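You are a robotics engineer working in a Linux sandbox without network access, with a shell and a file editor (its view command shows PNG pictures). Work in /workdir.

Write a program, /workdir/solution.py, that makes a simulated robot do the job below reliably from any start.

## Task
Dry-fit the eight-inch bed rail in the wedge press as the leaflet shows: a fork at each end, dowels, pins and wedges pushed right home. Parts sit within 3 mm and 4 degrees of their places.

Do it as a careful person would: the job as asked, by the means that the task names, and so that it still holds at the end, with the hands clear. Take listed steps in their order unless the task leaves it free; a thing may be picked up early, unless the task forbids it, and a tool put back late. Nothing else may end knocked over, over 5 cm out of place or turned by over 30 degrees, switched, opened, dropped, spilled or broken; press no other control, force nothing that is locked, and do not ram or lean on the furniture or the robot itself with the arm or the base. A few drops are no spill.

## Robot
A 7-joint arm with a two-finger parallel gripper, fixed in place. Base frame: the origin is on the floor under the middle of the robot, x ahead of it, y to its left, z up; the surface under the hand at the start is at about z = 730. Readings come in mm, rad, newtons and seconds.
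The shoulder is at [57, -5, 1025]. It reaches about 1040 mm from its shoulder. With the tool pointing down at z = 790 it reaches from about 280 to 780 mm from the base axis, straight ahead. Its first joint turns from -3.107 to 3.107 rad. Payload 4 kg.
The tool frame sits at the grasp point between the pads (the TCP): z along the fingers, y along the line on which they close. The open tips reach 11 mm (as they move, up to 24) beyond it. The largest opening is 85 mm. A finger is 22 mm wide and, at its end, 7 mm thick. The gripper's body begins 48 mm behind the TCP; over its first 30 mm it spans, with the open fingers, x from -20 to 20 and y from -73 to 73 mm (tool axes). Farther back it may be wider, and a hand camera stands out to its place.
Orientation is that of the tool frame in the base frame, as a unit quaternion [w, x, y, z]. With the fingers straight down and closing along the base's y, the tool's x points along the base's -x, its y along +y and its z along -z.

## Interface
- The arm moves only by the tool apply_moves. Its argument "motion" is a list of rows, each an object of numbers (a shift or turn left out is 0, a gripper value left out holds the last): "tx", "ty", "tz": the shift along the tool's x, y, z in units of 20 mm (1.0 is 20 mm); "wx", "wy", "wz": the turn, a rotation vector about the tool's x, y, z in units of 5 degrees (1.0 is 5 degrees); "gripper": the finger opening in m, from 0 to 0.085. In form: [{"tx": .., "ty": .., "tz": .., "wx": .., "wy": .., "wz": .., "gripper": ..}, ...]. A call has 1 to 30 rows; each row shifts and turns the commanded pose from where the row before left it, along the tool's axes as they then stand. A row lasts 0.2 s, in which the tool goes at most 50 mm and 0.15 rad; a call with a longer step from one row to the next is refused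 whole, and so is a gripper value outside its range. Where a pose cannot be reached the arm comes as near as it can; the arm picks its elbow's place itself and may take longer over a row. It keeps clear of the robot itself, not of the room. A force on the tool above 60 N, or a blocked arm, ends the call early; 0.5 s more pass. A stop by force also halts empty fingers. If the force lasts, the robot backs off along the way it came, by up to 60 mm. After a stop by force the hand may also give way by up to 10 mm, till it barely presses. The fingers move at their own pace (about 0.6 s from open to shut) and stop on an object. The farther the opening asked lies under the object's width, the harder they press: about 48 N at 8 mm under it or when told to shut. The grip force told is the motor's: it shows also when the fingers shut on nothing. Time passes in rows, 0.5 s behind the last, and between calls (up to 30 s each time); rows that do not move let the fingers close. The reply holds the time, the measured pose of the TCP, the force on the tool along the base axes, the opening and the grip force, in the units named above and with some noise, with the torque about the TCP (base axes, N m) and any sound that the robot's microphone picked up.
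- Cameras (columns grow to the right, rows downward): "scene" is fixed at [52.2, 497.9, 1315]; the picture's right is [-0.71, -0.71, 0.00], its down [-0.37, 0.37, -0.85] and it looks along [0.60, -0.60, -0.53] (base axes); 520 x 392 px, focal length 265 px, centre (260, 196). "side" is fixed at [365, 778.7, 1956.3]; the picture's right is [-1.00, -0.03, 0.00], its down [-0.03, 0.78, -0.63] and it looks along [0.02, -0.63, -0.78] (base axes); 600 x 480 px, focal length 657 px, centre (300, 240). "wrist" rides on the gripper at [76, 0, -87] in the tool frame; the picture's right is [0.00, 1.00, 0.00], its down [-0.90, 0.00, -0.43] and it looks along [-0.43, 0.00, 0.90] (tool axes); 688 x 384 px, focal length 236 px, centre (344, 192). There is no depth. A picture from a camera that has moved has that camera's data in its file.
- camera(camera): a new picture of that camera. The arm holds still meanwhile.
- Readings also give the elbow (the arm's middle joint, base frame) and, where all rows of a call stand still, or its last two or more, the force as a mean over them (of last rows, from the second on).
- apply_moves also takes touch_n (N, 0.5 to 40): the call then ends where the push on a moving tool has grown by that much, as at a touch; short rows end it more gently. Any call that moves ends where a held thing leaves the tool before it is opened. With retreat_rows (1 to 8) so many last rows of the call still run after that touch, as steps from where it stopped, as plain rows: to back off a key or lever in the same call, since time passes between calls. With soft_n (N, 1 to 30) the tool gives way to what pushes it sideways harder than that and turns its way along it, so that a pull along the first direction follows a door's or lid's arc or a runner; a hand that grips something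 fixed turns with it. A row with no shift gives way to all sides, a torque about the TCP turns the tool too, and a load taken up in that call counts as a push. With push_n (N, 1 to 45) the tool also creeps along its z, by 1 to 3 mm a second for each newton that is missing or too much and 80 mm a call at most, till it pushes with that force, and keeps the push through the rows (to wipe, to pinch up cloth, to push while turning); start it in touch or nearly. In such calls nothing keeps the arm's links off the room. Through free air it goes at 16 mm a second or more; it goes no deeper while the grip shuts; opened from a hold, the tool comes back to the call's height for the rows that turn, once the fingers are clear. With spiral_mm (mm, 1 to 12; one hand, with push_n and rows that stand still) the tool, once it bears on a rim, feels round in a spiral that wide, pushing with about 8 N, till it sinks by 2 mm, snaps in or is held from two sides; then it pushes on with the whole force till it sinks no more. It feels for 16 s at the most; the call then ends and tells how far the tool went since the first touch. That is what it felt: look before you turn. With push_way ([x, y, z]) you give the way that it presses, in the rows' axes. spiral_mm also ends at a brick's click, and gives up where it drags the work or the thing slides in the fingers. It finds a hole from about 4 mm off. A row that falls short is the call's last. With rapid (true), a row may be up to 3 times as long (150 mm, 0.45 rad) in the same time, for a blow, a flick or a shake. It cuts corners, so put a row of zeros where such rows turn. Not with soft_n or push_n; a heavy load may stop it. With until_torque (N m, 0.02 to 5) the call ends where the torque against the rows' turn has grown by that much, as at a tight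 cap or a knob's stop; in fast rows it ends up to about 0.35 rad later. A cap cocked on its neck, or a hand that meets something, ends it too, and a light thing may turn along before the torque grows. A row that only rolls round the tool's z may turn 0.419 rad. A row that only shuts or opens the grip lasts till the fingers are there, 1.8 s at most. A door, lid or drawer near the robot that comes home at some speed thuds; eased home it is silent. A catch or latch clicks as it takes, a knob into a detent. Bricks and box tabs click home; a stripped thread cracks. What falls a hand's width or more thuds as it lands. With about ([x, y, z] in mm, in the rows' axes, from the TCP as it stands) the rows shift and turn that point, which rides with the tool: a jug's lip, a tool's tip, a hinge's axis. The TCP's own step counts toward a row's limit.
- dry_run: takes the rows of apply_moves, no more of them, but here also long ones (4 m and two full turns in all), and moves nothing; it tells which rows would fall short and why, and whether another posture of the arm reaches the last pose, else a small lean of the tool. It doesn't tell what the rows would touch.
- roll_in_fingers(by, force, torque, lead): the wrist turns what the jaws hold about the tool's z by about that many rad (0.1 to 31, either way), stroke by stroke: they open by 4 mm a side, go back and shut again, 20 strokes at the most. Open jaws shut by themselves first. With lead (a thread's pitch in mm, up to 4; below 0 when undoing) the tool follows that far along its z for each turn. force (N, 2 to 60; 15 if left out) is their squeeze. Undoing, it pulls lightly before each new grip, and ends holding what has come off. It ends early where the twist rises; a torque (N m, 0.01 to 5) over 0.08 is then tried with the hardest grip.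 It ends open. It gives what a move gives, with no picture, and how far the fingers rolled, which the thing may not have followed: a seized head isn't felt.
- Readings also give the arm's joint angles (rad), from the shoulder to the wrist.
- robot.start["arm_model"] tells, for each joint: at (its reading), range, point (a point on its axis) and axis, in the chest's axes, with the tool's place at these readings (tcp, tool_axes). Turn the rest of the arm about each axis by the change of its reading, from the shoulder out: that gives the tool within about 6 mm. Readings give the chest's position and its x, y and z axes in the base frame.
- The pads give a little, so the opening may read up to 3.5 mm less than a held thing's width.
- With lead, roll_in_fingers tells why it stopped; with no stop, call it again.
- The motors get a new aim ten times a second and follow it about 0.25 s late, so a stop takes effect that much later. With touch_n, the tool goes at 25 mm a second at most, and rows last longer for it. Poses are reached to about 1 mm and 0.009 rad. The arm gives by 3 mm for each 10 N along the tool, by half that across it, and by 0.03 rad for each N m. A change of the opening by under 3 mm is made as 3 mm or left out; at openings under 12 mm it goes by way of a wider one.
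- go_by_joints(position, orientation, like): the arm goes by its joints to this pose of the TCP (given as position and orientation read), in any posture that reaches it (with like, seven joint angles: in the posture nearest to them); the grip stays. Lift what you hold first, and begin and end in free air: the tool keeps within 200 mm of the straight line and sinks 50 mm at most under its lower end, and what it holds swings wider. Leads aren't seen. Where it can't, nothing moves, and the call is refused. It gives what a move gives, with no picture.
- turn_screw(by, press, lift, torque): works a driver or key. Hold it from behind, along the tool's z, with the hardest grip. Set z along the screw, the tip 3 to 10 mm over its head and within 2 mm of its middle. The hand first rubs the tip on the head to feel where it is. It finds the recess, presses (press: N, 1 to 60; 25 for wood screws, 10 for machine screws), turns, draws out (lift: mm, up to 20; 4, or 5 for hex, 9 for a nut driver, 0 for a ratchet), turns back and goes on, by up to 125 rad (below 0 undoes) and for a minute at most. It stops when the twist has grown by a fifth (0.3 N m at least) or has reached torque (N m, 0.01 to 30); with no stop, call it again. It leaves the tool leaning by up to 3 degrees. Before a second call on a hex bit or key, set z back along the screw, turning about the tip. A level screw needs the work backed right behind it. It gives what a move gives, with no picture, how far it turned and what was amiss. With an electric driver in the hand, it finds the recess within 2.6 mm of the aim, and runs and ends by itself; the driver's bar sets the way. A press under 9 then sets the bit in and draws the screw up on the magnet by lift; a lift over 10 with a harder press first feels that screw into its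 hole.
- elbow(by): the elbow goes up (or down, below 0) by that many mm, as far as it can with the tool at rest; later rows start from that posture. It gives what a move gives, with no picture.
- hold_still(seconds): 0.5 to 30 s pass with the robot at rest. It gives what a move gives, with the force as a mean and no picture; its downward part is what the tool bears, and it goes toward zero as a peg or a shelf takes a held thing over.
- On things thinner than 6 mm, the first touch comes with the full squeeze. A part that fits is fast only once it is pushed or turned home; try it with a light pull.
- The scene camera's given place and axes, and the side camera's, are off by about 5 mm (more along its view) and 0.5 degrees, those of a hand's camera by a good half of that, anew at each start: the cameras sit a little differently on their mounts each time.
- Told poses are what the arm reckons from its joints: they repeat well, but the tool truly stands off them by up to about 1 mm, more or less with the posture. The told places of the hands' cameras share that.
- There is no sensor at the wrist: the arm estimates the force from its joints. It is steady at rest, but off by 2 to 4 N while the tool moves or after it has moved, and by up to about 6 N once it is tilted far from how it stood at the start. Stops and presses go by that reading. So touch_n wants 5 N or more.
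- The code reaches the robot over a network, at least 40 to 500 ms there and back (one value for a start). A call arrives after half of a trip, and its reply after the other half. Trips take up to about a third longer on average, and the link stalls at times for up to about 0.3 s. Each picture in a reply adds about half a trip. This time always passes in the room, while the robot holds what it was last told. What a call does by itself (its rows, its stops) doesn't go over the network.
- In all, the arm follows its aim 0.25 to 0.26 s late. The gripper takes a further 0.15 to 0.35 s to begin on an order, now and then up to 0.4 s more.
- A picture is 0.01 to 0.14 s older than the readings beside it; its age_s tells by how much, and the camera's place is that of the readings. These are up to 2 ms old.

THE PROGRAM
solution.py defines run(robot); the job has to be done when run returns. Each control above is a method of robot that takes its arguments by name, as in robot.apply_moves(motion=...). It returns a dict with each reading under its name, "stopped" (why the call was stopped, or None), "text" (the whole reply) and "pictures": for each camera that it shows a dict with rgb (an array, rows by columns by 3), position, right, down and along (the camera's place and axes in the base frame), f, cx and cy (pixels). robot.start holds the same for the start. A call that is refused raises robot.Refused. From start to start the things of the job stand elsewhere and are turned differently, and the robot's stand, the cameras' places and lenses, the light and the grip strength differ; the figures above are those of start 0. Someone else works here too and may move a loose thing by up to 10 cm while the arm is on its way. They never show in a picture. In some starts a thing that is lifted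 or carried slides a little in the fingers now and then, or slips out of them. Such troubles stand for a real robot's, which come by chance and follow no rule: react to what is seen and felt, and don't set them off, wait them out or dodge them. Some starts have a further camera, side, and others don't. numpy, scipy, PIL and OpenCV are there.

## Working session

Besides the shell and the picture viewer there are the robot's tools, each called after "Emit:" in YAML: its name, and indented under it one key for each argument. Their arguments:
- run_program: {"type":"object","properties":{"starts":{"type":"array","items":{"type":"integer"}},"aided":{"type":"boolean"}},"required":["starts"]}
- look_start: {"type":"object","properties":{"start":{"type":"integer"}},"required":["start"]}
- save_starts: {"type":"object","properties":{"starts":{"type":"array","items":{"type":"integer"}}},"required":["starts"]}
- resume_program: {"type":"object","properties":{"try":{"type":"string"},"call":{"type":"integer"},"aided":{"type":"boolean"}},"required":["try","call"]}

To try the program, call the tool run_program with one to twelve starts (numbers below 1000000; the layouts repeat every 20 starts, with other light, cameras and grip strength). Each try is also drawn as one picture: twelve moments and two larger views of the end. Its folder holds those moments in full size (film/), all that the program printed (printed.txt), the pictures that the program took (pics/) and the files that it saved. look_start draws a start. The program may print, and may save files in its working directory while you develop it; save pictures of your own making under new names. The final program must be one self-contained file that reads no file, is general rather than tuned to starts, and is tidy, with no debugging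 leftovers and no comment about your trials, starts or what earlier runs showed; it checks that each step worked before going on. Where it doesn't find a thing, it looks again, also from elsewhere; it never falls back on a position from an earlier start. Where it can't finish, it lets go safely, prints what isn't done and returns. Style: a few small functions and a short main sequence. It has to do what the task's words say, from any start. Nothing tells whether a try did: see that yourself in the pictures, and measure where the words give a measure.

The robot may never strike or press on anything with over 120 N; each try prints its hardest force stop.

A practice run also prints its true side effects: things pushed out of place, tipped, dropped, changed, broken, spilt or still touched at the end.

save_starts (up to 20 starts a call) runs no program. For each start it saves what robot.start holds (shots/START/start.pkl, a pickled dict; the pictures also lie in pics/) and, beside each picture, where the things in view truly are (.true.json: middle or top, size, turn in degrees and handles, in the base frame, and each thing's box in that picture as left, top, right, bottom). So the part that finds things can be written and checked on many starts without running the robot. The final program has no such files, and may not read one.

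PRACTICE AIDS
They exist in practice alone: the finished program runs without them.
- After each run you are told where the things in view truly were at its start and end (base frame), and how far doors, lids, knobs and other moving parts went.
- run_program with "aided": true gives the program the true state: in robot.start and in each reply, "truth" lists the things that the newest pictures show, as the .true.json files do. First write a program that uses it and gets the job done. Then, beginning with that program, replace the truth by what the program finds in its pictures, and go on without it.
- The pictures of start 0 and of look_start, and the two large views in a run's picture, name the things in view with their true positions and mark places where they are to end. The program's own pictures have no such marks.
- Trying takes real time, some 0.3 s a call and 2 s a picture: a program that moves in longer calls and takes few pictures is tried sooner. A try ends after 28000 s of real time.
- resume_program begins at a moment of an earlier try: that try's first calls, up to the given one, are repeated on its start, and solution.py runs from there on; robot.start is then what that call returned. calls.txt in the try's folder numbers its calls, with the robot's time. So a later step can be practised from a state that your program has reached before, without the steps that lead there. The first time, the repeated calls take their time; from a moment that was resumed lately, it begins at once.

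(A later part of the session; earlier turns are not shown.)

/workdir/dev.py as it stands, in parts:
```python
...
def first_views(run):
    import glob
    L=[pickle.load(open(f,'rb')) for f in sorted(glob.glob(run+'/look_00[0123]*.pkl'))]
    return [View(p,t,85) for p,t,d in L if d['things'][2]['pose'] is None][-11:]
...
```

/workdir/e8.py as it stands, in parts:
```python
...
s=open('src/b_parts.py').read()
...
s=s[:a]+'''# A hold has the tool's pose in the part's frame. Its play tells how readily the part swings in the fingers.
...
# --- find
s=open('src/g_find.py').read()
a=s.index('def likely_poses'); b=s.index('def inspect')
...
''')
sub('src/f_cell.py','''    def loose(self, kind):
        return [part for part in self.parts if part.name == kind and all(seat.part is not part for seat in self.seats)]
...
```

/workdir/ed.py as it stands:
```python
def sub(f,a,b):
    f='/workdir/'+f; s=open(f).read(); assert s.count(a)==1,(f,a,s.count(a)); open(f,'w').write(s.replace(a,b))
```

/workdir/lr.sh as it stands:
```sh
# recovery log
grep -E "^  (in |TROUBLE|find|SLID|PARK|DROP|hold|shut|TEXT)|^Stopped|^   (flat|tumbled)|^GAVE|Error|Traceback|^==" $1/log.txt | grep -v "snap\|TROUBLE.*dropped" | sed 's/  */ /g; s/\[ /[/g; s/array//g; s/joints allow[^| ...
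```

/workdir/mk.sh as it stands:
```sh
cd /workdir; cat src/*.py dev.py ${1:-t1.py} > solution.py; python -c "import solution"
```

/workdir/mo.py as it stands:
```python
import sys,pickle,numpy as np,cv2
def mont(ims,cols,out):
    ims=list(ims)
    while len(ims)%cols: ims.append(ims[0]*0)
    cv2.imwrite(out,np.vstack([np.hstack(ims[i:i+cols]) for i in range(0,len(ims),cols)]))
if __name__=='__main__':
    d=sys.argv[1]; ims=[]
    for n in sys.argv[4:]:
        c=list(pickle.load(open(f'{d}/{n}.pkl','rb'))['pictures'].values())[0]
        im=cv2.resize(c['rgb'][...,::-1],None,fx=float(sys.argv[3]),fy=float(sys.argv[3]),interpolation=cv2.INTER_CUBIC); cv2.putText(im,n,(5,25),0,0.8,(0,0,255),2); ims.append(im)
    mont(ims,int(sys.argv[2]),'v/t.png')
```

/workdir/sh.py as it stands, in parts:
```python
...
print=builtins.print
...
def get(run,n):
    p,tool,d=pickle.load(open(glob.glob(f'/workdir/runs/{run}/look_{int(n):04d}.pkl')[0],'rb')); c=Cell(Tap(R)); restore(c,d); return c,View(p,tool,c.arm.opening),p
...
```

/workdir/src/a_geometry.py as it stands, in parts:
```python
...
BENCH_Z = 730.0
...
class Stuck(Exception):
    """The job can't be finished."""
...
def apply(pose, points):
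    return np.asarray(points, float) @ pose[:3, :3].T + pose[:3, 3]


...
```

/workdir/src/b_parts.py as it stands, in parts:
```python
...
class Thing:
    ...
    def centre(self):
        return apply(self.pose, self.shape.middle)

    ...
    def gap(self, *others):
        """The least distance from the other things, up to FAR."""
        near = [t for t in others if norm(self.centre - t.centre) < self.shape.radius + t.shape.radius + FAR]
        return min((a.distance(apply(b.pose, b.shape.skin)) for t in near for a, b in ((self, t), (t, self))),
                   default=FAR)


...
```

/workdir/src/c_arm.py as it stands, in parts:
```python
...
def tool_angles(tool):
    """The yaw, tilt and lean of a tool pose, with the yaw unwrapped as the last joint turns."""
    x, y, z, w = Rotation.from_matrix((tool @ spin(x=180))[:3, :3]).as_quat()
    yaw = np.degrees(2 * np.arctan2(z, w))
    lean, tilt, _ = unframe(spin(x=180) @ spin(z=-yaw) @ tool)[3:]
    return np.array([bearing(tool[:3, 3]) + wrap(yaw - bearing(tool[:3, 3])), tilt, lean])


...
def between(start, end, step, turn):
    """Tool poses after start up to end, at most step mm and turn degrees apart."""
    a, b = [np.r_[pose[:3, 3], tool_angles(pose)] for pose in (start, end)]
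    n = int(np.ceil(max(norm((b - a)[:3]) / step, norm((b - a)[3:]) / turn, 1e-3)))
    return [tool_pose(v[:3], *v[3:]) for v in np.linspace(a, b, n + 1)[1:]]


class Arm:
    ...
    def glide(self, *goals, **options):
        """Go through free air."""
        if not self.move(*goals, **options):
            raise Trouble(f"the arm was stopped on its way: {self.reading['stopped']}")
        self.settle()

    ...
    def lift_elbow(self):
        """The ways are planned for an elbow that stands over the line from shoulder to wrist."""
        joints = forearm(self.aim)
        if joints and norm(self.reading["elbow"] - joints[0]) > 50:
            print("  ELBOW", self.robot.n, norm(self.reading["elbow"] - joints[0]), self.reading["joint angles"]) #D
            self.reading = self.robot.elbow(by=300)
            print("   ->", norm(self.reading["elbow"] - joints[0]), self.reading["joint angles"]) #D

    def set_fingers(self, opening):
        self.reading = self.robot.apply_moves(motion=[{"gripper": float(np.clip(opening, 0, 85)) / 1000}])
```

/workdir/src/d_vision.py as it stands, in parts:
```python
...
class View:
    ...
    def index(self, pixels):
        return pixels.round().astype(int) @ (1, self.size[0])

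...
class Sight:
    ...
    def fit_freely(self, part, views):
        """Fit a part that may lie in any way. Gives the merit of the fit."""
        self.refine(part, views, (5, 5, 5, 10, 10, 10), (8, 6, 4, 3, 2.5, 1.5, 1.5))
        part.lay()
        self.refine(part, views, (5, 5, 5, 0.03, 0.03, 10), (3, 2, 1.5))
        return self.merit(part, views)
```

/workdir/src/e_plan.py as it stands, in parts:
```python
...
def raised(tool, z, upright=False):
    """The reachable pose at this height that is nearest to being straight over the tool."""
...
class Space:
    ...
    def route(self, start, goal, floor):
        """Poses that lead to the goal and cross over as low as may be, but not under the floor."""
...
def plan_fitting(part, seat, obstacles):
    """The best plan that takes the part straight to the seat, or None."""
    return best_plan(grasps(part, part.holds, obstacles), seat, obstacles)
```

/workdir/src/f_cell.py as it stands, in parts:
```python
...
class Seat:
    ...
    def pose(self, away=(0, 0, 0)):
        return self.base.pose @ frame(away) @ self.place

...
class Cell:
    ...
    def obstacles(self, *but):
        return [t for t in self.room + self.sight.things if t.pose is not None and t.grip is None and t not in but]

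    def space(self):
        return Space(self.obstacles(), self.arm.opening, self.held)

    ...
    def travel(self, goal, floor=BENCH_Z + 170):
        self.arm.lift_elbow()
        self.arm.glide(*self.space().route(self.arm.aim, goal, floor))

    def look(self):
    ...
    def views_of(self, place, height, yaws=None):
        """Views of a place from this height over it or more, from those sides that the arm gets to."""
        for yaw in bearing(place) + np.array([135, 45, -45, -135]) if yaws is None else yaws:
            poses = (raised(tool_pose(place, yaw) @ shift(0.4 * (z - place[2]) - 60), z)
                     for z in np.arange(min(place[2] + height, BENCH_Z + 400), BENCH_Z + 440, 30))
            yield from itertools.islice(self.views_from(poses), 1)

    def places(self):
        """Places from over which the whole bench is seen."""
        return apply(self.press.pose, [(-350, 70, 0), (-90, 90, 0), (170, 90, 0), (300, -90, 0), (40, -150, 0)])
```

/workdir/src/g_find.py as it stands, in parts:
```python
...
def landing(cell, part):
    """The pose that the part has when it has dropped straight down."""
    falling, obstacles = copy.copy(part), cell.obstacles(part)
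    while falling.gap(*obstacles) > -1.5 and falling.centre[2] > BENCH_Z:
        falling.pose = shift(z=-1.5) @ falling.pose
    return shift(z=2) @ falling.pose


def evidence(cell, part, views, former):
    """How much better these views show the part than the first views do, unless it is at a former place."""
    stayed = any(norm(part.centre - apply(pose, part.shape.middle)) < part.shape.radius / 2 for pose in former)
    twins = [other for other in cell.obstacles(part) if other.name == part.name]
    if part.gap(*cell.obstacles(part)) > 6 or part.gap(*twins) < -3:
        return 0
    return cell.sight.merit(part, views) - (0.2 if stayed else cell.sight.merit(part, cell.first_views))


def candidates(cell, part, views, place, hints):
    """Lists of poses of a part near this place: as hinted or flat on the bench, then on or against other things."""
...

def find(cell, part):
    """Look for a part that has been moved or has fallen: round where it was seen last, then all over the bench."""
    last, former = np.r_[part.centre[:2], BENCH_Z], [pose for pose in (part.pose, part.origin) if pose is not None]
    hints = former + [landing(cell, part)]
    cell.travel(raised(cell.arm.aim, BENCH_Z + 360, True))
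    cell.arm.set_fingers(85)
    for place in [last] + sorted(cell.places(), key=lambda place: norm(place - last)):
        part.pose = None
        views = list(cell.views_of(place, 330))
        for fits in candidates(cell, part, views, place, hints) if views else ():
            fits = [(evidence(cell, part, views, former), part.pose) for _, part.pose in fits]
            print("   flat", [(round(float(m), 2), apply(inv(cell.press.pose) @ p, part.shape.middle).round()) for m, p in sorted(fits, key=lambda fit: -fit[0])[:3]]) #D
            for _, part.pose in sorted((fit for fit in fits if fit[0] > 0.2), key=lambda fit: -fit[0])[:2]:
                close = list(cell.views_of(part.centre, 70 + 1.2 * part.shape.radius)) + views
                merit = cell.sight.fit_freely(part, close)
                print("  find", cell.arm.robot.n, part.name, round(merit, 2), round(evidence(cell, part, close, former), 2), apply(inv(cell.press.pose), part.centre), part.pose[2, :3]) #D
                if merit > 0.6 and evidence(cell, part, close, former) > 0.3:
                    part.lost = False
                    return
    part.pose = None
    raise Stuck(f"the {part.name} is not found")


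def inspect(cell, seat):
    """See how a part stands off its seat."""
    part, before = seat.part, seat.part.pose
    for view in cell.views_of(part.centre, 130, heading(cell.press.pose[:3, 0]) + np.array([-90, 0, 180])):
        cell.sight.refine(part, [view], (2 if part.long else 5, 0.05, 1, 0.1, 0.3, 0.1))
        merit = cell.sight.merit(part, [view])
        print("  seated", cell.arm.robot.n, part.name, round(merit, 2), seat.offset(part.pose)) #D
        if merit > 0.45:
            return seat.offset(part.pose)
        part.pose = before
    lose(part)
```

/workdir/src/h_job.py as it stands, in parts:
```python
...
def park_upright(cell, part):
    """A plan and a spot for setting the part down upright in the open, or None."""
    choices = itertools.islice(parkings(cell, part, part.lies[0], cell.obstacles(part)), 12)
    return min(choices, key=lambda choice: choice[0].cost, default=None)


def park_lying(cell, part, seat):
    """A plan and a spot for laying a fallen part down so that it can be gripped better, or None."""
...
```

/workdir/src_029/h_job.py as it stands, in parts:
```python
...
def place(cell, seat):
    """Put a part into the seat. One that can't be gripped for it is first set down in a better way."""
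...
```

```bash
cd /workdir && for d in runs/031_*; do echo $d $(grep -c ELBOW $d/log.txt) $(grep ELBOW $d/log.txt | awk '{printf "%s:%.0f ", $2,$3}'); done; for d in runs/032_*; do echo $d $(grep -c ELBOW $d/log.txt) $(grep ELBOW $d/log.txt | awk '{printf "%s:%.0f ", $2,$3}'); done; sed -n 375,384p runs/032_start185/calls.txt | cut -c1-300
```

```text
runs/031_start161 15 54:52 60:67 100:61 163:74 276:53 302:115 320:71 329:55 339:59 346:87 376:78 454:69 506:68 509:60 515:66
runs/031_start167 26 17:52 20:61 56:72 62:58 96:53 105:55 220:55 251:50 260:53 284:65 311:88 320:53 330:68 337:57 445:75 455:54 466:55 470:58 479:90 492:50 499:64 503:355 514:52 523:80 534:58 544:56
runs/031_start168 11 29:56 55:86 100:59 167:59 229:53 306:69 327:58 351:54 374:85 423:59 468:51
runs/031_start172 13 25:54 30:52 61:92 102:69 166:58 208:52 252:68 328:64 337:53 347:58 450:50 459:51 499:69
runs/031_start174 17 17:56 20:72 61:96 102:50 142:54 151:57 167:65 216:51 225:53 281:62 307:105 316:61 447:67 480:53 489:63 494:90 498:140
runs/031_start177 6 11:81 353:67 463:70 480:53 498:87 502:146
runs/032_start180 32 54:51 60:66 81:57 91:77 95:121 122:85 135:57 139:99 163:54 171:92 175:77 179:50 240:51 248:80 252:125 273:108 355:83 368:69 380:87 384:55 389:106 392:131 396:114 406:118 411:93 415:86 457:62 473:62 480:87 484:51 489:109 493:128
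runs/032_start183 122 11:70 55:75 83:80 87:69 92:59 96:80 117:72 150:81 157:63 161:81 166:58 170:61 207:65 211:94 215:145 234:108 247:75 273:70 277:60 282:91 286:138 323:99 327:94 331:147 374:66 398:80 402:63 409:82 413:63 420:87 430:60 438:100 441:114 446:127 453:71 457:91 462:97 465:103 478:76 483:103 486:57 490:138 495:93 498:101 512:73 520:99 547:71 551:89 556:90 559:93 563:145 568:83 572:62 580:117 587:75 591:82 596:109 600:132 610:108 617:111 621:138 626:67 629:98 633:132 638:80 642:124 646:129 663:91 667:105 672:117 675:100 679:133 684:80 688:124 692:130 709:86 713:142 718:96 721:112 725:148 730:77 733:118 737:109 742:86 745:85 749:63 759:78 764:68 767:98 771:135 776:78 779:123 784:89 794:60 799:93 802:98 807:117 814:89 818:135 825:101 838:99 846:102 873:63 877:90 882:72 885:107 889:131 894:63 897:86 901:85 908:53 912:112 917:87 920:80 924:108 929:73 933:109 936:50 943:76 983:65 997:87 1001:137
runs/032_start185 51 57:58 60:83 84:55 95:78 131:53 150:73 157:56 161:80 229:59 239:77 243:121 269:59 311:57 315:111 320:103 324:69 328:55 349:52 356:58 360:73 368:93 371:55 382:200 392:117 404:59 408:71 416:97 429:212 439:108 451:75 455:107 460:61 464:81 468:160 477:50 505:58 530:107 566:56 579:68 600:87 603:64 613:66 617:93 622:75 626:118 647:131 659:53 680:62 685:52 698:83 710:51
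375 921.9 s apply_moves
376 923.6 s apply_moves
377 923.9 s camera
378 925.3 s apply_moves
379 926.3 s apply_moves
380 926.7 s camera
381 934.3 s apply_moves
382 939.0 s apply_moves
383 942.4 s elbow
384 949.7 s apply_moves
```

```bash
cd /workdir && python sh.py 032_start183 3 2 200,60,480,300 402r 405r 407r 409r 2>&1 | tail -3; ls runs/032_start183/look_0[345]* | tr '\n' ' ' | sed 's/runs.032_start183.look_//g'
```

```text
0300.pkl 0302.pkl 0310.pkl 0312.pkl 0314.pkl 0316.pkl 0319.pkl 0321.pkl 0323.pkl 0326.pkl 0331.pkl 0334.pkl 0337.pkl 0340.pkl 0342.pkl 0344.pkl 0374.pkl 0377.pkl 0380.pkl 0383.pkl 0392.pkl 0394.pkl 0396.pkl 0398.pkl 0402.pkl 0405.pkl 0407.pkl 0409.pkl 0413.pkl 0416.pkl 0418.pkl 0420.pkl 0424.pkl 0426.pkl 0428.pkl 0430.pkl 0434.pkl 0436.pkl 0438.pkl 0441.pkl 0446.pkl 0449.pkl 0451.pkl 0453.pkl 0457.pkl 0460.pkl 0462.pkl 0465.pkl 0469.pkl 0471.pkl 0473.pkl 0475.pkl 0478.pkl 0481.pkl 0483.pkl 0486.pkl 0490.pkl 0493.pkl 0495.pkl 0498.pkl 0503.pkl 0505.pkl 0507.pkl 0509.pkl 0512.pkl 0515.pkl 0517.pkl 0519.pkl 0524.pkl 0526.pkl 0529.pkl 0532.pkl 0541.pkl 0543.pkl 0545.pkl 0547.pkl 0551.pkl 0554.pkl 0556.pkl 0559.pkl 0563.pkl 0566.pkl 0568.pkl 0571.pkl 0575.pkl 0580.pkl 0583.pkl 0585.pkl 0587.pkl 0591.pkl 0594.pkl 0596.pkl 0599.pkl 
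```

```bash
cd /workdir && python sh.py 032_start183 1.2 2 0,0,688,384 392r 394r 396r 398r 402r 405r 407r 409r 2>&1 | tail -3
```

```text
(no output)
```

View /workdir/v/t.png

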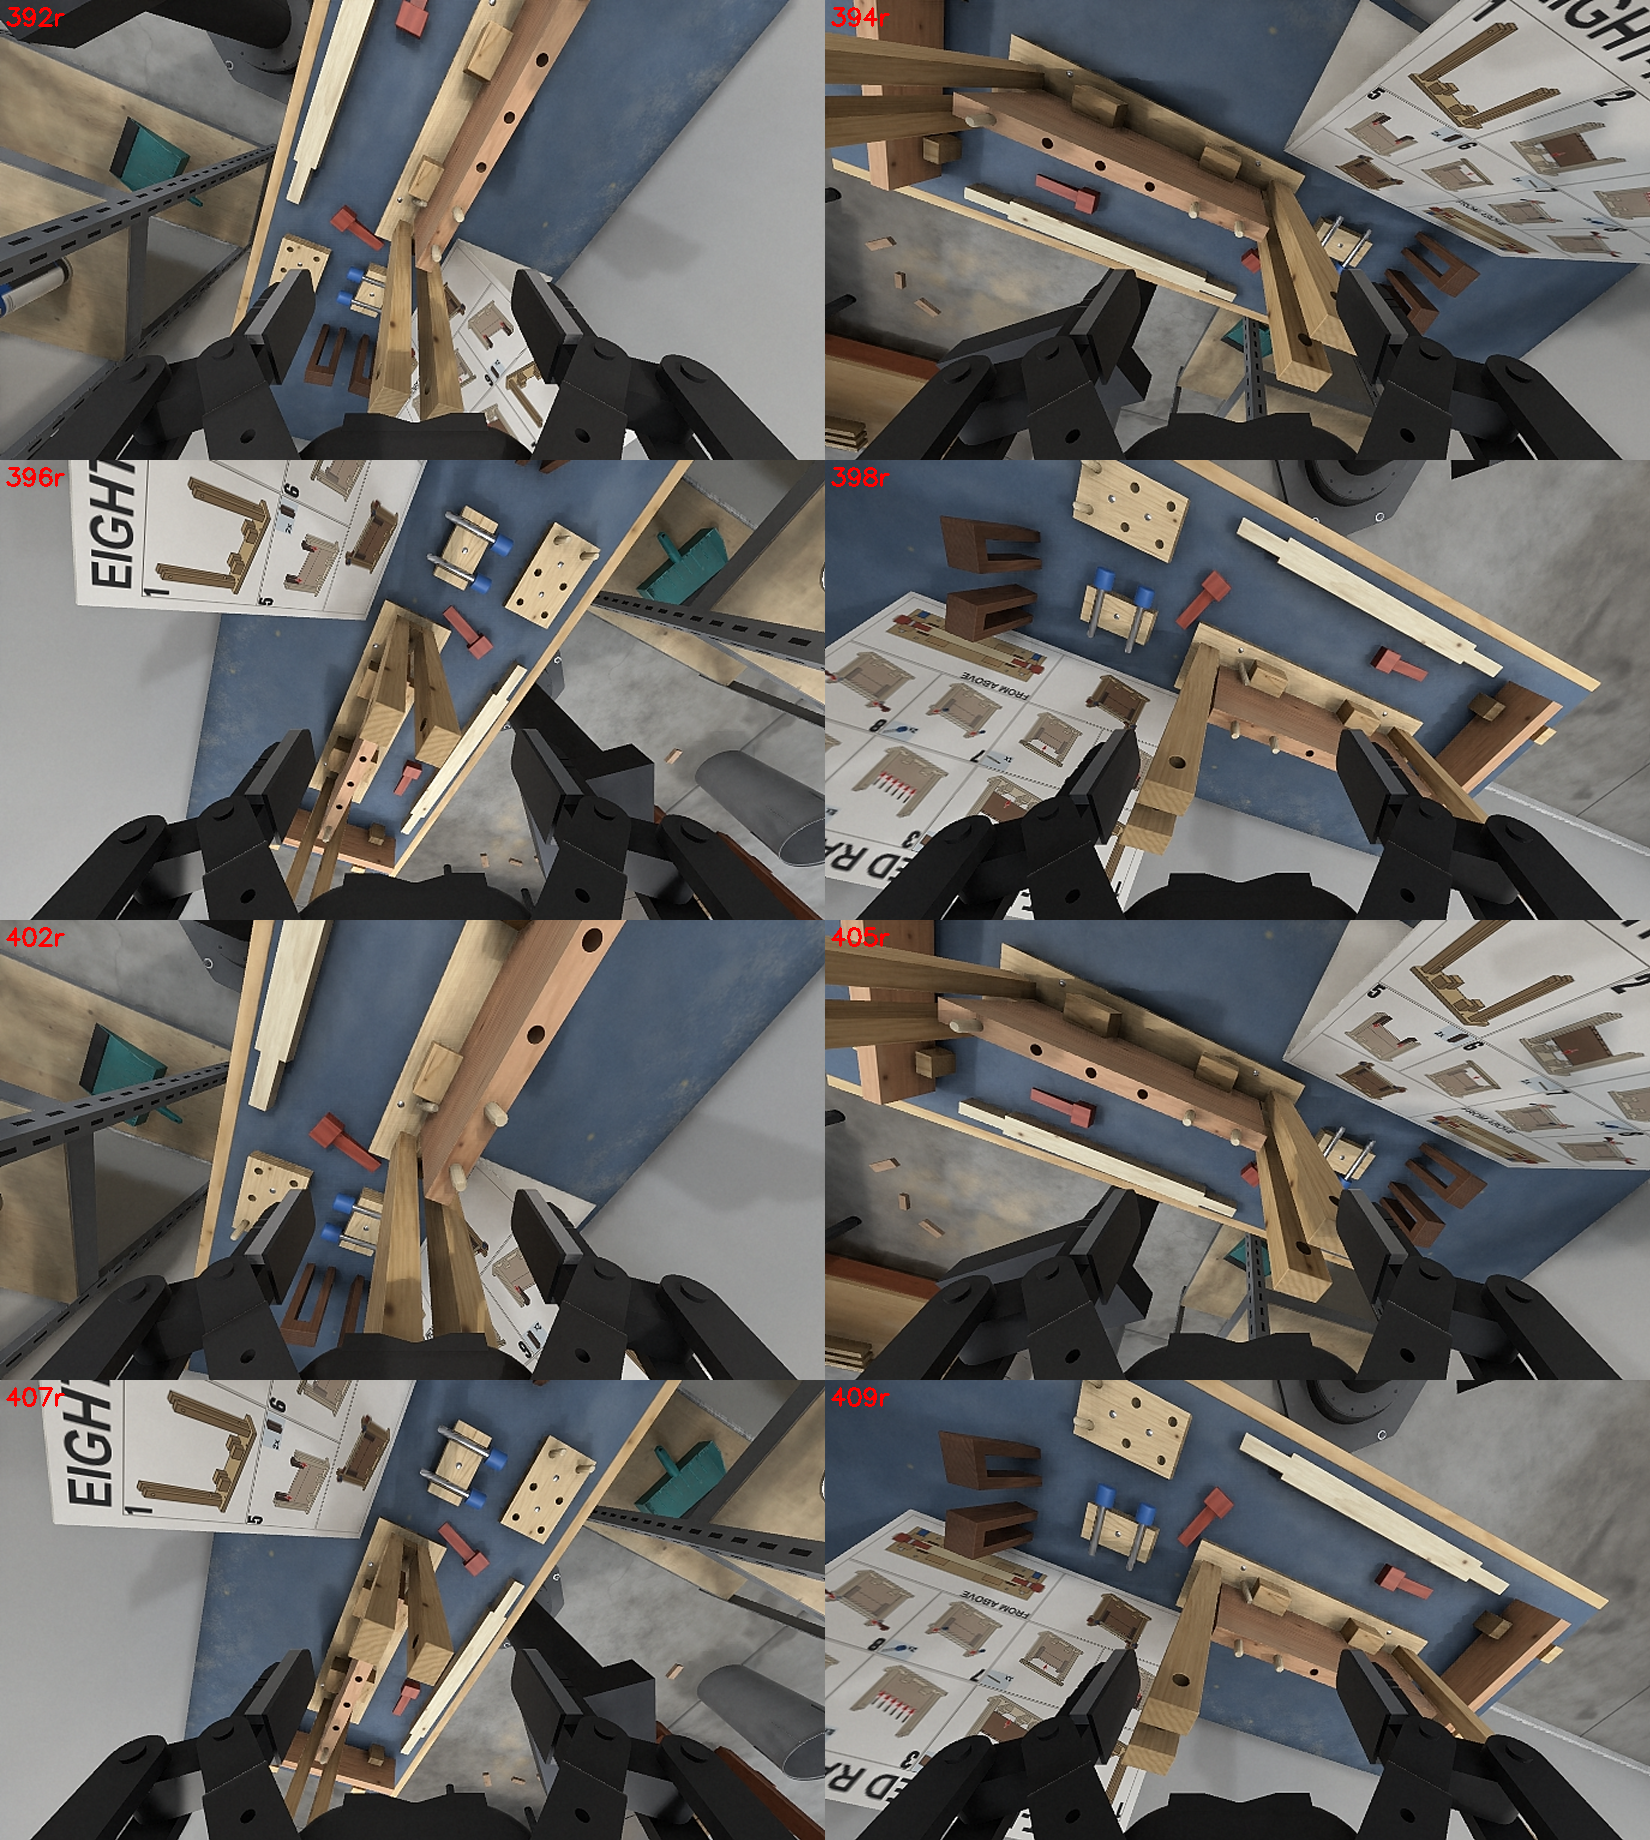

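```bash
cd /workdir && cp -r src src_032 && python - <<'E'
from ed import sub
sub('src/g_find.py','''    twins = [other for other in cell.obstacles(part) if other.name == part.name]
    if part.gap(*cell.obstacles(part)) > 6 or part.gap(*twins) < -3:
        return 0
''','''    others = cell.obstacles(part)
    solid = [other for other in others if not stayed or other.name in (part.name, "bench")]
    if part.gap(*others) > 6 or part.gap(*solid) < -2.8:
        return 0
''')
sub('src/f_cell.py','''        self.arm.lift_elbow()
        self.arm.glide(*self.space().route(self.arm.aim, goal, floor))
''','''        """Go round the obstacles, in stages that are short enough to keep the elbow up."""
        way = [self.arm.aim] + self.space().route(self.arm.aim, goal, floor)
        poses = [pose for a, b in zip(way, way[1:]) if not np.allclose(a, b) for pose in between(a, b, 30, 6.5)]
        for first in range(0, len(poses), 10):
            self.arm.lift_elbow()
            self.arm.glide(*poses[first:first + 10])
''')
E
cat > o34.py <<'E'
from sh import *
import time
def replay(run,far,close=()):
    c,v,p=get(run,far[-1]); c.first_views=first_views('runs/'+run)
    part=next(q for q in c.parts if q.pose is None); views=[get(run,n)[1] for n in far]; cl=[get(run,n)[1] for n in close]
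    former=[part.origin]; place=np.r_[apply(part.origin,part.shape.middle)[:2],BENCH_Z]
    t=time.time()
    for fits in candidates(c,part,views,place,former):
        fits=sorted([(evidence(c,part,views,former),part.pose) for _,part.pose in fits],key=lambda f:-f[0])
        print('stage',round(time.time()-t),[(round(float(m),2),apply(inv(c.press.pose)@p,part.shape.middle).round()) for m,p in fits[:4]])
        for _,part.pose in [f for f in fits if f[0]>0.2][:2]:
            m=c.sight.fit_freely(part,cl+views); print('  fit',round(m,2),round(evidence(c,part,cl+views,former),2),apply(inv(c.press.pose),part.centre),part.pose[2,:3])
            if m>0.6 and evidence(c,part,cl+views,former)>0.3:
                seat=next(s for s in c.seats if s.part is None); pl=plan_fitting(part,seat,c.obstacles(part)); print('  plan',pl and (pl.cost,tool_angles(pl.pose@pl.hold.tool)), 'park', (lambda r:r and (r[0].cost,r[1].place[:3,3]))(park_upright(c,part) or park_lying(c,part,seat))); return
replay('032_start183',[541,543,545,547],[551,554,556,559])
E
python o34.py; sh lr.sh runs/032_start183 330 | sed -n '/stuck5/,$p' | head -30
```

```text
stage 2 [(0.32, array([-372.,  169.,   26.])), (0.0, array([-285.,  181.,    5.])), (0.0, array([-284.,  113.,    5.])), (0.0, array([-269.,  164.,    5.]))]
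  fit 0.57 0.37 [-370.17  169.16   20.23] [-0.22 -0.    0.98]
stage 14 [(0.41, array([-395.,  170.,   16.])), (0.35, array([-389.,  171.,   20.])), (0.06, array([-361.,  168.,   35.])), (0.0, array([-191.,  221.,   10.]))]
  fit 0.93 0.65 [-396.28  169.5    15.34] [-0.82 -0.   -0.57]
  plan (np.float64(86.16198017603433), array([ 48.57, -25.49,   0.02])) park (np.float64(26.067325642314785), array([-20. , 110. ,  -0.2]))
== stuck5
 hold dowel 12.8 [-134.93 -0. -0.01] 24; shut 9.6 64.0 [1.3 -1.5 0.5]; TEXT 860 mean force: [0.46, -0.84, 0.64] |  heard: thud | stops so far: 1, the hardest at 60 N [-1.47 0.71 0.3 1. -0.2 1.46 -0.63]
 DROP 862 dowel [-368.34 125.07 241.36]
 flat [(0.3, ([-370., 124., 26.])), (0.15, ([-376., 165., 5.])), (0.1, ([-364., 182., 5.]))]
 find 885 dowel 0.49 0.29 [-369.44 125.01 23.7 ] [-0. 0. 1.]
 flat [(0.22, ([-373., 129., 35.])), (0.2, ([-343., 166., 20.])), (0.17, ([-343., 166., 19.]))]
 find 897 dowel 0.33 0.01 [-371.44 130.86 44.95] [-0.42 0. 0.91]
 flat [(0.62, ([-382., 162., 4.])), (0.35, ([-370., 124., 26.])), (0.12, ([-373., 123., 39.]))]
 find 920 dowel 0.82 0.24 [-381.21 161.62 1.71] [-1. -0. -0.]
 find 932 dowel 0.62 0.42 [-369.77 124.91 17.51] [-0.17 0. 0.98]
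 find truth [(([-624., 93., 5.]), 90), (([-115., 19., 39.]), 23), (([-392., 124., 17.]), 132)]
 hold dowel 63.7 [-94.66 -8.66 5.04] 22; TROUBLE 939 the dowel is not where it was 21.6
 flat [(0.84, ([-624., 93., 5.])), (0.58, ([-270., 163., 5.])), (0.43, ([-370., 125., 17.]))]
 find 959 dowel 0.99 0.99 [-624.62 92.64 4.51] [-1. -0. 0.]
 find truth [(([-624., 93., 5.]), 90), (([-115., 19., 39.]), 23), (([-392., 124., 17.]), 132)]
 PARK dowel [30. 110. -0.2] [-0. -0. 1.]
 hold dowel 42.7 [-275.56 -30. 0. ] 22; shut 9.6 63.4 [0.3 -0.4 0.4]; in dowel [0. 0. 0.] [0.67 0.31 0.83 0.35 0.53 -0.19]  flat [(0.58, ([31., 110., 22.])), (-0.01, ([71., 219., 2.])), (-0.01, ([-78., 219., 2.]))]
 find 1000 dowel 0.91 0.71 [30.91 109.8 22.62] [-0. -0. 1.]
 find truth [(([31., 110., 22.]), 0), (([-115., 19., 39.]), 23), (([-392., 124., 17.]), 132)]
 hold dowel 6.7 [-92.21 0. -0. ] 24; shut 9.2 64.2 [0. -1.1 1.1]; in dowel [0. 0. 0.] [0.46 -0.99 14.8 -0.28 0.14 0.21] == 7
Stopped: harness end. Not fitted: narrow board, fork, fork, batten, pin, pin, wedge, wedge.
```

```bash
cd /workdir && ls runs/032_start183/look_0[89]* | tr '\n' ' ' | sed 's/runs.032_start183.look_//g; s/.pkl//g'; python sh.py 032_start183 3 2 220,60,480,280 877r 880r 882r 885r 2>&1 | tail -3
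```

```text
0802 0807 0810 0812 0814 0818 0821 0823 0825 0829 0831 0833 0835 0838 0841 0843 0845 0850 0852 0855 0858 0867 0869 0871 0873 0877 0880 0882 0885 0889 0892 0894 0897 0901 0904 0906 0908 0912 0915 0917 0920 0924 0927 0929 0932 0936 0939 0943 0946 0948 0950 0953 0955 0957 0959 0962 0964 0967 0970 0973 0975 0983 0986 0988 0990 0993 0995 0997 
```

View /workdir/v/t.png

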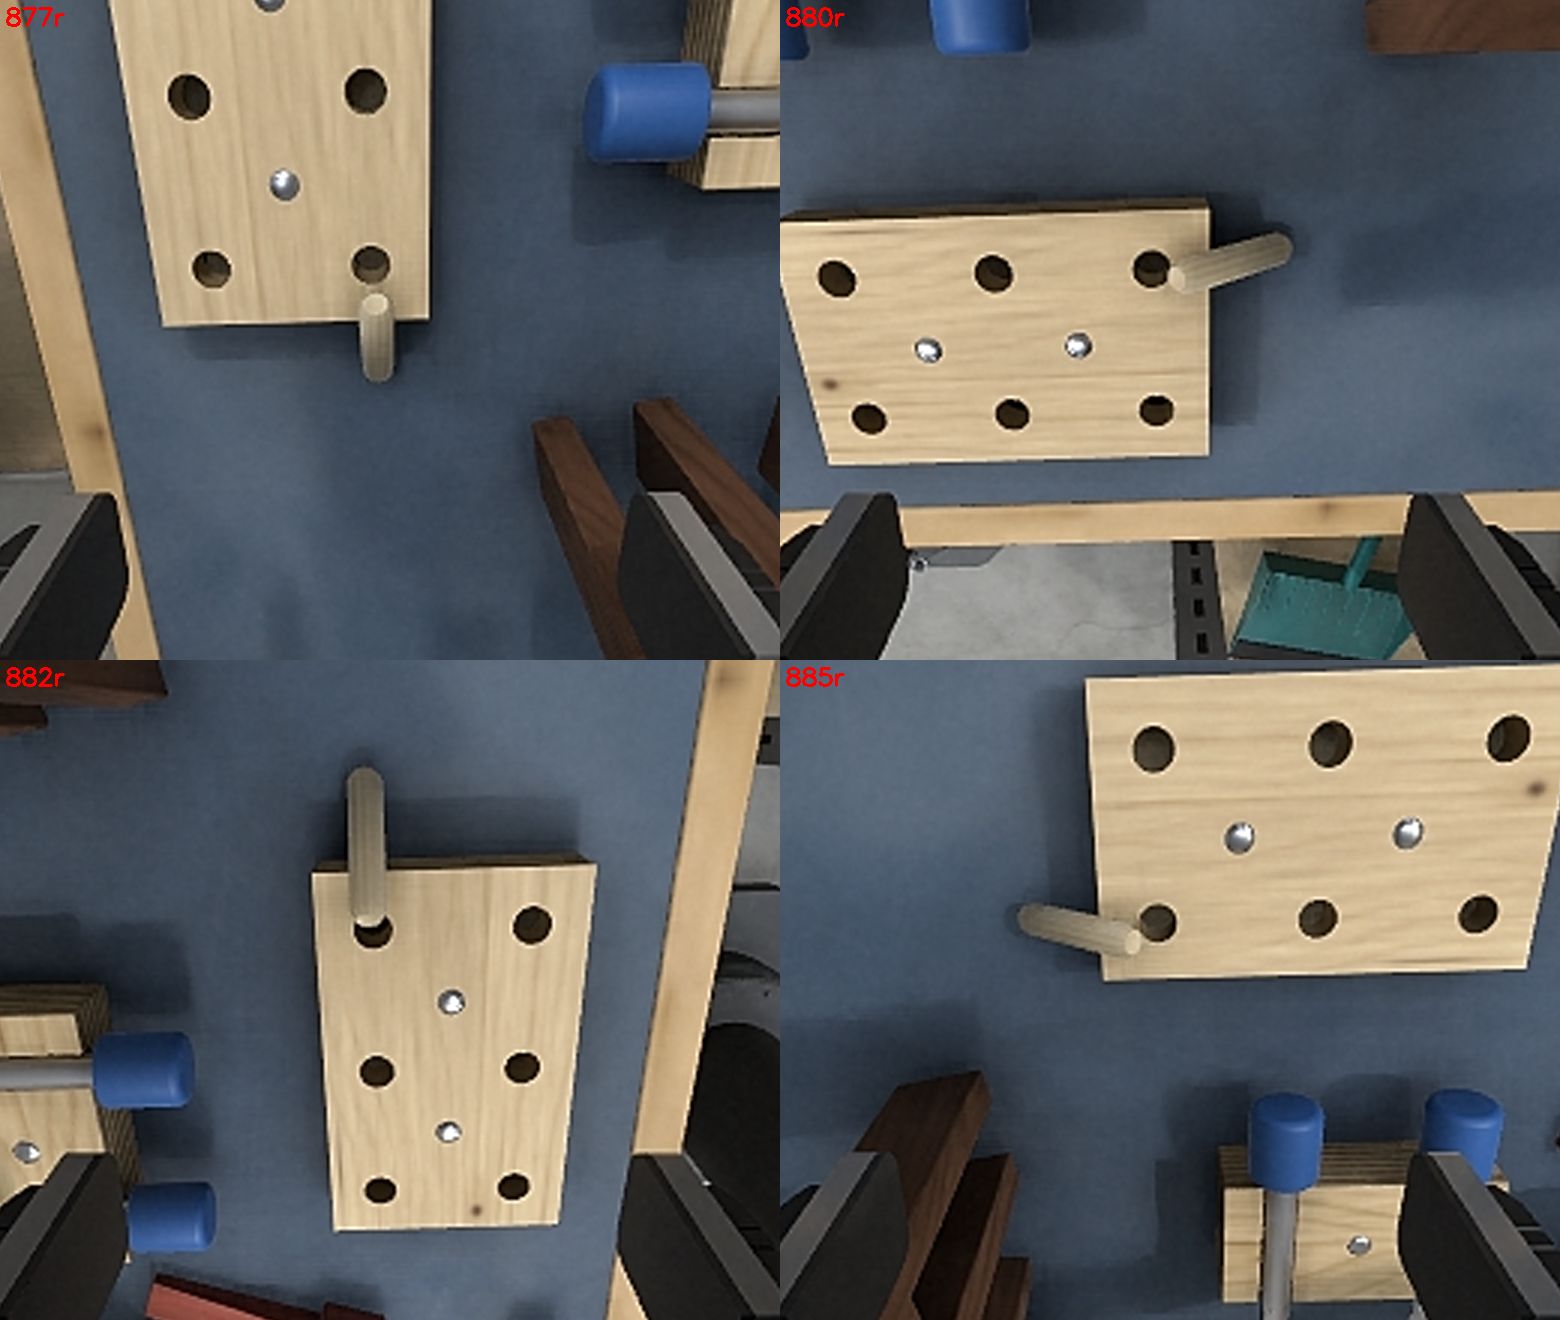

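```bash
cd /workdir && cat > o34.py <<'E'
from sh import *
import time
def replay(run,far,close=(),use=True):
    c,v,p=get(run,far[-1]); c.first_views=first_views('runs/'+run)
    part=next(q for q in c.parts if q.pose is None); views=[get(run,n)[1] for n in far]; cl=[get(run,n)[1] for n in close]
    former=[part.origin]; place=np.r_[apply(part.origin,part.shape.middle)[:2],BENCH_Z]
    t=time.time()
    for fits in candidates(c,part,views,place,former):
        fits=sorted([(evidence(c,part,views,former),part.pose) for _,part.pose in fits],key=lambda f:-f[0])
        print('stage',round(time.time()-t),[(round(float(m),2),apply(inv(c.press.pose)@p,part.shape.middle).round()) for m,p in fits[:4]])
        for _,part.pose in [f for f in fits if f[0]>0.2][:2]:
            m=c.sight.fit_freely(part,cl+views[:4]); print('  fit',round(m,2),round(evidence(c,part,cl+views[:4],former),2),apply(inv(c.press.pose),part.centre),part.pose[2,:3])
        if use and len(views)==4: views+=cl
replay('032_start183',[867,869,871,873],[877,880,882,885],False)
replay('032_start183',[867,869,871,873],[877,880,882,885])
replay('032_start183',[541,543,545,547],[551,554,556,559])
E
python o34.py
```

```text
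stage 2 [(0.3, array([-370.,  124.,   26.])), (0.0, array([-364.,  182.,    6.])), (0.0, array([-287.,  112.,    5.])), (0.0, array([-270.,  130.,    5.]))]
  fit 0.49 0.29 [-369.44  125.02   23.71] [-0.  0.  1.]
stage 14 [(0.06, array([-352.,  165.,   23.])), (0.05, array([-308.,   29.,   41.])), (0.02, array([-387.,  -91.,   67.])), (0.0, array([-352.,  167.,   17.]))]
stage 2 [(0.3, array([-370.,  124.,   26.])), (0.0, array([-364.,  182.,    6.])), (0.0, array([-287.,  112.,    5.])), (0.0, array([-270.,  130.,    5.]))]
  fit 0.49 0.29 [-369.44  125.02   23.71] [-0.  0.  1.]
stage 23 [(0.64, array([-392.,  124.,   17.])), (0.0, array([-306.,  117.,   21.])), (0.0, array([-293.,  161.,   17.])), (0.0, array([-305.,   10.,   23.]))]
  fit 0.97 0.63 [-391.99  124.04   17.36] [-0.74  0.   -0.67]
stage 2 [(0.32, array([-372.,  169.,   26.])), (0.0, array([-285.,  181.,    5.])), (0.0, array([-284.,  113.,    5.])), (0.0, array([-269.,  164.,    5.]))]
  fit 0.57 0.37 [-370.17  169.16   20.23] [-0.22 -0.    0.98]
stage 23 [(0.65, array([-396.,  169.,   15.])), (0.65, array([-396.,  169.,   15.])), (0.64, array([-396.,  169.,   15.])), (0.54, array([-395.,  170.,   16.]))]
  fit 0.93 0.65 [-396.28  169.5    15.35] [-0.82 -0.   -0.57]
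  fit 0.93 0.65 [-396.28  169.5    15.34] [-0.82 -0.   -0.57]
```

```bash
cd /workdir && python - <<'E'
s=open('src/g_find.py').read()
a=s.index('def find(cell, part):'); b=s.index('def inspect(')
s=s[:a]+'''def sightings(cell, part, views, place, former, hints):
    """Merits and poses of what the views show of a part near this place, each checked from close by."""
    far = list(views)
    for fits in candidates(cell, part, views, place, hints):
        fits = [(evidence(cell, part, views, former), part.pose) for _, part.pose in fits]
        print("   flat", [(round(float(m), 2), apply(inv(cell.press.pose) @ p, part.shape.middle).round()) for m, p in sorted(fits, key=lambda fit: -fit[0])[:3]]) #D
        for _, part.pose in sorted((fit for fit in fits if fit[0] > 0.2), key=lambda fit: -fit[0])[:2]:
            close = list(cell.views_of(part.centre, 70 + 1.2 * part.shape.radius))
            merit = cell.sight.fit_freely(part, close + far)
            views += close
            print("  find", cell.arm.robot.n, part.name, round(merit, 2), round(evidence(cell, part, close + far, former), 2), apply(inv(cell.press.pose), part.centre), part.pose[2, :3]) #D
            if merit > 0.6 and evidence(cell, part, close + far, former) > 0.3:
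                yield merit, part.pose


def find(cell, part):
    """Look for a part that has been moved or has fallen: round where it was seen last, then all over the bench."""
    last, former = np.r_[part.centre[:2], BENCH_Z], [pose for pose in (part.pose, part.origin) if pose is not None]
    hints, others = former + [landing(cell, part)], sorted(cell.places(), key=lambda place: norm(place - last))
    cell.travel(raised(cell.arm.aim, BENCH_Z + 360, True))
    cell.arm.set_fingers(85)
    for height, place in itertools.chain(*(itertools.product((330, 190), places) for places in ([last], others))):
        part.pose, best = None, (0, None)
        views = list(cell.views_of(place, height))
        for sighting in sightings(cell, part, views, place, former, hints) if views else ():
            best = max(best, sighting, key=lambda fit: fit[0])
            if best[0] > 0.75:
                break
        part.pose, part.lost = best[1], False
        if part.pose is not None:
            return
    raise Stuck(f"the {part.name} is not found")


'''+s[b:]
open('src/g_find.py','w').write(s)
E
grep -h "^  find [0-9]" runs/02[89]*/log.txt runs/031*/log.txt | awk '$4>0.6{print $3,$4}' | sort | awk '{a[$1]=a[$1]" "$2} END{for(k in a)print k,a[k]}'
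sed -i 's/^DROPS=.*/DROPS=[1,2,3,4,5,6,8,9,11,12,13,14]/' t4.py; sh mk.sh t4.py
```

```text
wedge  0.85 0.85 0.87 0.94
dowel  0.63 0.75 0.77 0.79 0.81 0.86 0.9 0.91 0.91 0.95 0.96 0.96 0.97
```

Emit:
run_program:
  starts: [186,189,191]
  aided: true

```text
start 186: the program ran to its end; ended at 5271 s after 2422 calls; force stops 3, the hardest at 60 N; side effects: rp fork0 on the floor; rp pin0 was dropped, not set down; rp fork1 was dropped, not set down; rp fork0 was dropped, not set down; rp pin1 was dropped, not set down; picture: runs/033_start186/film.png
truly, at the start (base frame, mm): wide cherry board middle [495.0, 396.0, 805.0], turned 0.0 degrees; narrow cherry board middle [495.0, 324.0, 773.0], turned 0.0 degrees; shouldered batten middle [319.0, 33.0, 741.0], turned -91.0 degrees; walnut fork middle [365.0, -391.0, 782.0], turned -94.0 degrees; steel pin middle [495.0, -244.0, 755.0], turned -90.0 degrees; red wedge middle [410.0, 22.0, 740.0], turned 91.0 degrees; walnut fork middle [485.0, -386.0, 782.0], turned -72.0 degrees; steel pin middle [495.0, -297.0, 755.0], turned -90.0 degrees; red wedge middle [403.0, -131.0, 740.0], turned -125.0 degrees; fluted dowel middle [348.0, -246.0, 756.0], turned -90.0 degrees; fluted dowel middle [348.0, -290.0, 756.0], turned -90.0 degrees; fluted dowel middle [348.0, -334.0, 756.0], turned -90.0 degrees; fluted dowel middle [392.0, -246.0, 756.0], turned -90.0 degrees; fluted dowel middle [392.0, -290.0, 756.0], turned -90.0 degrees; fluted dowel middle [392.0, -334.0, 756.0], turned -90.0 degrees
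truly, at the end (base frame, mm): wide cherry board middle [517.0, 35.0, 815.0], turned 90.0 degrees; narrow cherry board middle [517.0, 35.0, 916.0], turned 90.0 degrees; shouldered batten middle [517.0, 34.0, 970.0], turned -90.0 degrees; walnut fork middle [-95.0, -261.0, 15.0], turned -25.0 degrees; steel pin middle [408.0, 224.0, 739.0], turned -81.0 degrees; red wedge middle [518.0, 203.0, 1000.0], turned 90.0 degrees; walnut fork middle [517.0, 164.0, 913.0], turned 90.0 degrees; steel pin middle [511.0, -138.0, 1003.0], turned 90.0 degrees; red wedge middle [406.0, -110.0, 736.0], turned -126.0 degrees; fluted dowel middle [517.0, -85.0, 881.0], turned 34.0 degrees; fluted dowel middle [517.0, -37.0, 881.0], turned -165.0 degrees; fluted dowel middle [382.0, -295.0, 753.0], turned -40.0 degrees; fluted dowel middle [517.0, 155.0, 881.0], turned -2.0 degrees; fluted dowel middle [517.0, 107.0, 881.0], turned -135.0 degrees; fluted dowel middle [517.0, 59.0, 881.0], turned -63.0 degrees

start 189: the program ran to its end; ended at 5178 s after 2502 calls; force stops 1, the hardest at 60 N; side effects: rp pin0 on the floor; rp wedge0 on the floor; rp fork1 on the floor; rp fork1 was dropped, not set down; rp pin0 was dropped, not set down; rp fork0 was dropped, not set down; picture: runs/033_start189/film.png
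truly, at the start (base frame, mm): wide cherry board middle [595.0, -105.0, 805.0], turned -45.0 degrees; narrow cherry board middle [658.0, -99.0, 765.0], turned -46.0 degrees; shouldered batten middle [252.0, -243.0, 741.0], turned -140.0 degrees; walnut fork middle [60.0, -612.0, 782.0], turned -140.0 degrees; steel pin middle [143.0, -557.0, 755.0], turned -135.0 degrees; red wedge middle [339.0, -252.0, 740.0], turned 43.0 degrees; walnut fork middle [6.0, -641.0, 782.0], turned -158.0 degrees; steel pin middle [105.0, -595.0, 755.0], turned -135.0 degrees; red wedge middle [219.0, -378.0, 740.0], turned -140.0 degrees; fluted dowel middle [37.0, -455.0, 756.0], turned -135.0 degrees; fluted dowel middle [6.0, -486.0, 756.0], turned -135.0 degrees; fluted dowel middle [-25.0, -518.0, 756.0], turned -135.0 degrees; fluted dowel middle [68.0, -486.0, 756.0], turned -135.0 degrees; fluted dowel middle [37.0, -518.0, 756.0], turned -135.0 degrees; fluted dowel middle [6.0, -549.0, 756.0], turned -135.0 degrees
truly, at the end (base frame, mm): wide cherry board middle [354.0, -377.0, 815.0], turned -135.0 degrees; narrow cherry board middle [355.0, -376.0, 916.0], turned -135.0 degrees; shouldered batten middle [355.0, -376.0, 970.0], turned 45.0 degrees; walnut fork middle [265.0, -466.0, 913.0], turned -135.0 degrees; steel pin middle [-147.0, -601.0, 9.0], turned -85.0 degrees; red wedge middle [243.0, -76.0, 14.0], turned -112.0 degrees; walnut fork middle [-63.0, -197.0, 38.0], turned 162.0 degrees; steel pin middle [473.0, -249.0, 1003.0], turned -135.0 degrees; red wedge middle [129.0, -391.0, 740.0], turned 180.0 degrees; fluted dowel middle [371.0, -360.0, 881.0], turned 73.0 degrees; fluted dowel middle [303.0, -428.0, 881.0], turned 90.0 degrees; fluted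 dowel middle [337.0, -394.0, 881.0], turned -149.0 degrees; fluted dowel middle [220.0, -453.0, 770.0], turned -108.0 degrees; fluted dowel middle [405.0, -326.0, 881.0], turned 13.0 degrees; fluted dowel middle [278.0, -309.0, 735.0], turned -13.0 degrees

start 191: the program ran to its end; ended at 6921 s after 3652 calls; force stops 0; side effects: rp pin0 on the floor; rp pin1 was dropped, not set down; rp pin0 was dropped, not set down; picture: runs/033_start191/film.png
truly, at the start (base frame, mm): wide cherry board middle [445.0, 346.0, 805.0], turned 0.0 degrees; narrow cherry board middle [624.0, 44.0, 765.0], turned 83.0 degrees; shouldered batten middle [276.0, 28.0, 741.0], turned -89.0 degrees; walnut fork middle [366.0, -439.0, 782.0], turned -84.0 degrees; steel pin middle [445.0, -294.0, 755.0], turned -90.0 degrees; red wedge middle [348.0, 143.0, 740.0], turned 117.0 degrees; walnut fork middle [431.0, -414.0, 782.0], turned -94.0 degrees; steel pin middle [445.0, -347.0, 755.0], turned -90.0 degrees; red wedge middle [358.0, -168.0, 740.0], turned -114.0 degrees; fluted dowel middle [298.0, -296.0, 756.0], turned -90.0 degrees; fluted dowel middle [298.0, -340.0, 756.0], turned -90.0 degrees; fluted dowel middle [298.0, -384.0, 756.0], turned -90.0 degrees; fluted dowel middle [342.0, -296.0, 756.0], turned -90.0 degrees; fluted dowel middle [342.0, -340.0, 756.0], turned -90.0 degrees; fluted dowel middle [342.0, -384.0, 756.0], turned -90.0 degrees
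truly, at the end (base frame, mm): wide cherry board middle [467.0, -16.0, 815.0], turned -90.0 degrees; narrow cherry board middle [470.0, -20.0, 931.0], turned -91.0 degrees; shouldered batten middle [467.0, -15.0, 978.0], turned 90.0 degrees; walnut fork middle [355.0, -535.0, 745.0], turned 90.0 degrees; steel pin middle [31.0, -577.0, 9.0], turned 58.0 degrees; red wedge middle [532.0, -214.0, 736.0], turned -105.0 degrees; walnut fork middle [437.0, -549.0, 745.0], turned 178.0 degrees; steel pin middle [16.0, -159.0, 55.0], turned 96.0 degrees; red wedge middle [311.0, -98.0, 736.0], turned -168.0 degrees; fluted dowel middle [466.0, -136.0, 881.0], turned 132.0 degrees; fluted dowel middle [467.0, -88.0, 882.0], turned 101.0 degrees; fluted dowel middle [462.0, 1.0, 886.0], turned -179.0 degrees; fluted dowel middle [468.0, 104.0, 882.0], turned -106.0 degrees; fluted dowel middle [467.0, 56.0, 882.0], turned 131.0 degrees; fluted dowel middle [341.0, -384.0, 756.0], turned -95.0 degrees; rail leaflet middle [643.0, -421.0, 863.0], turned -89.0 degrees
```

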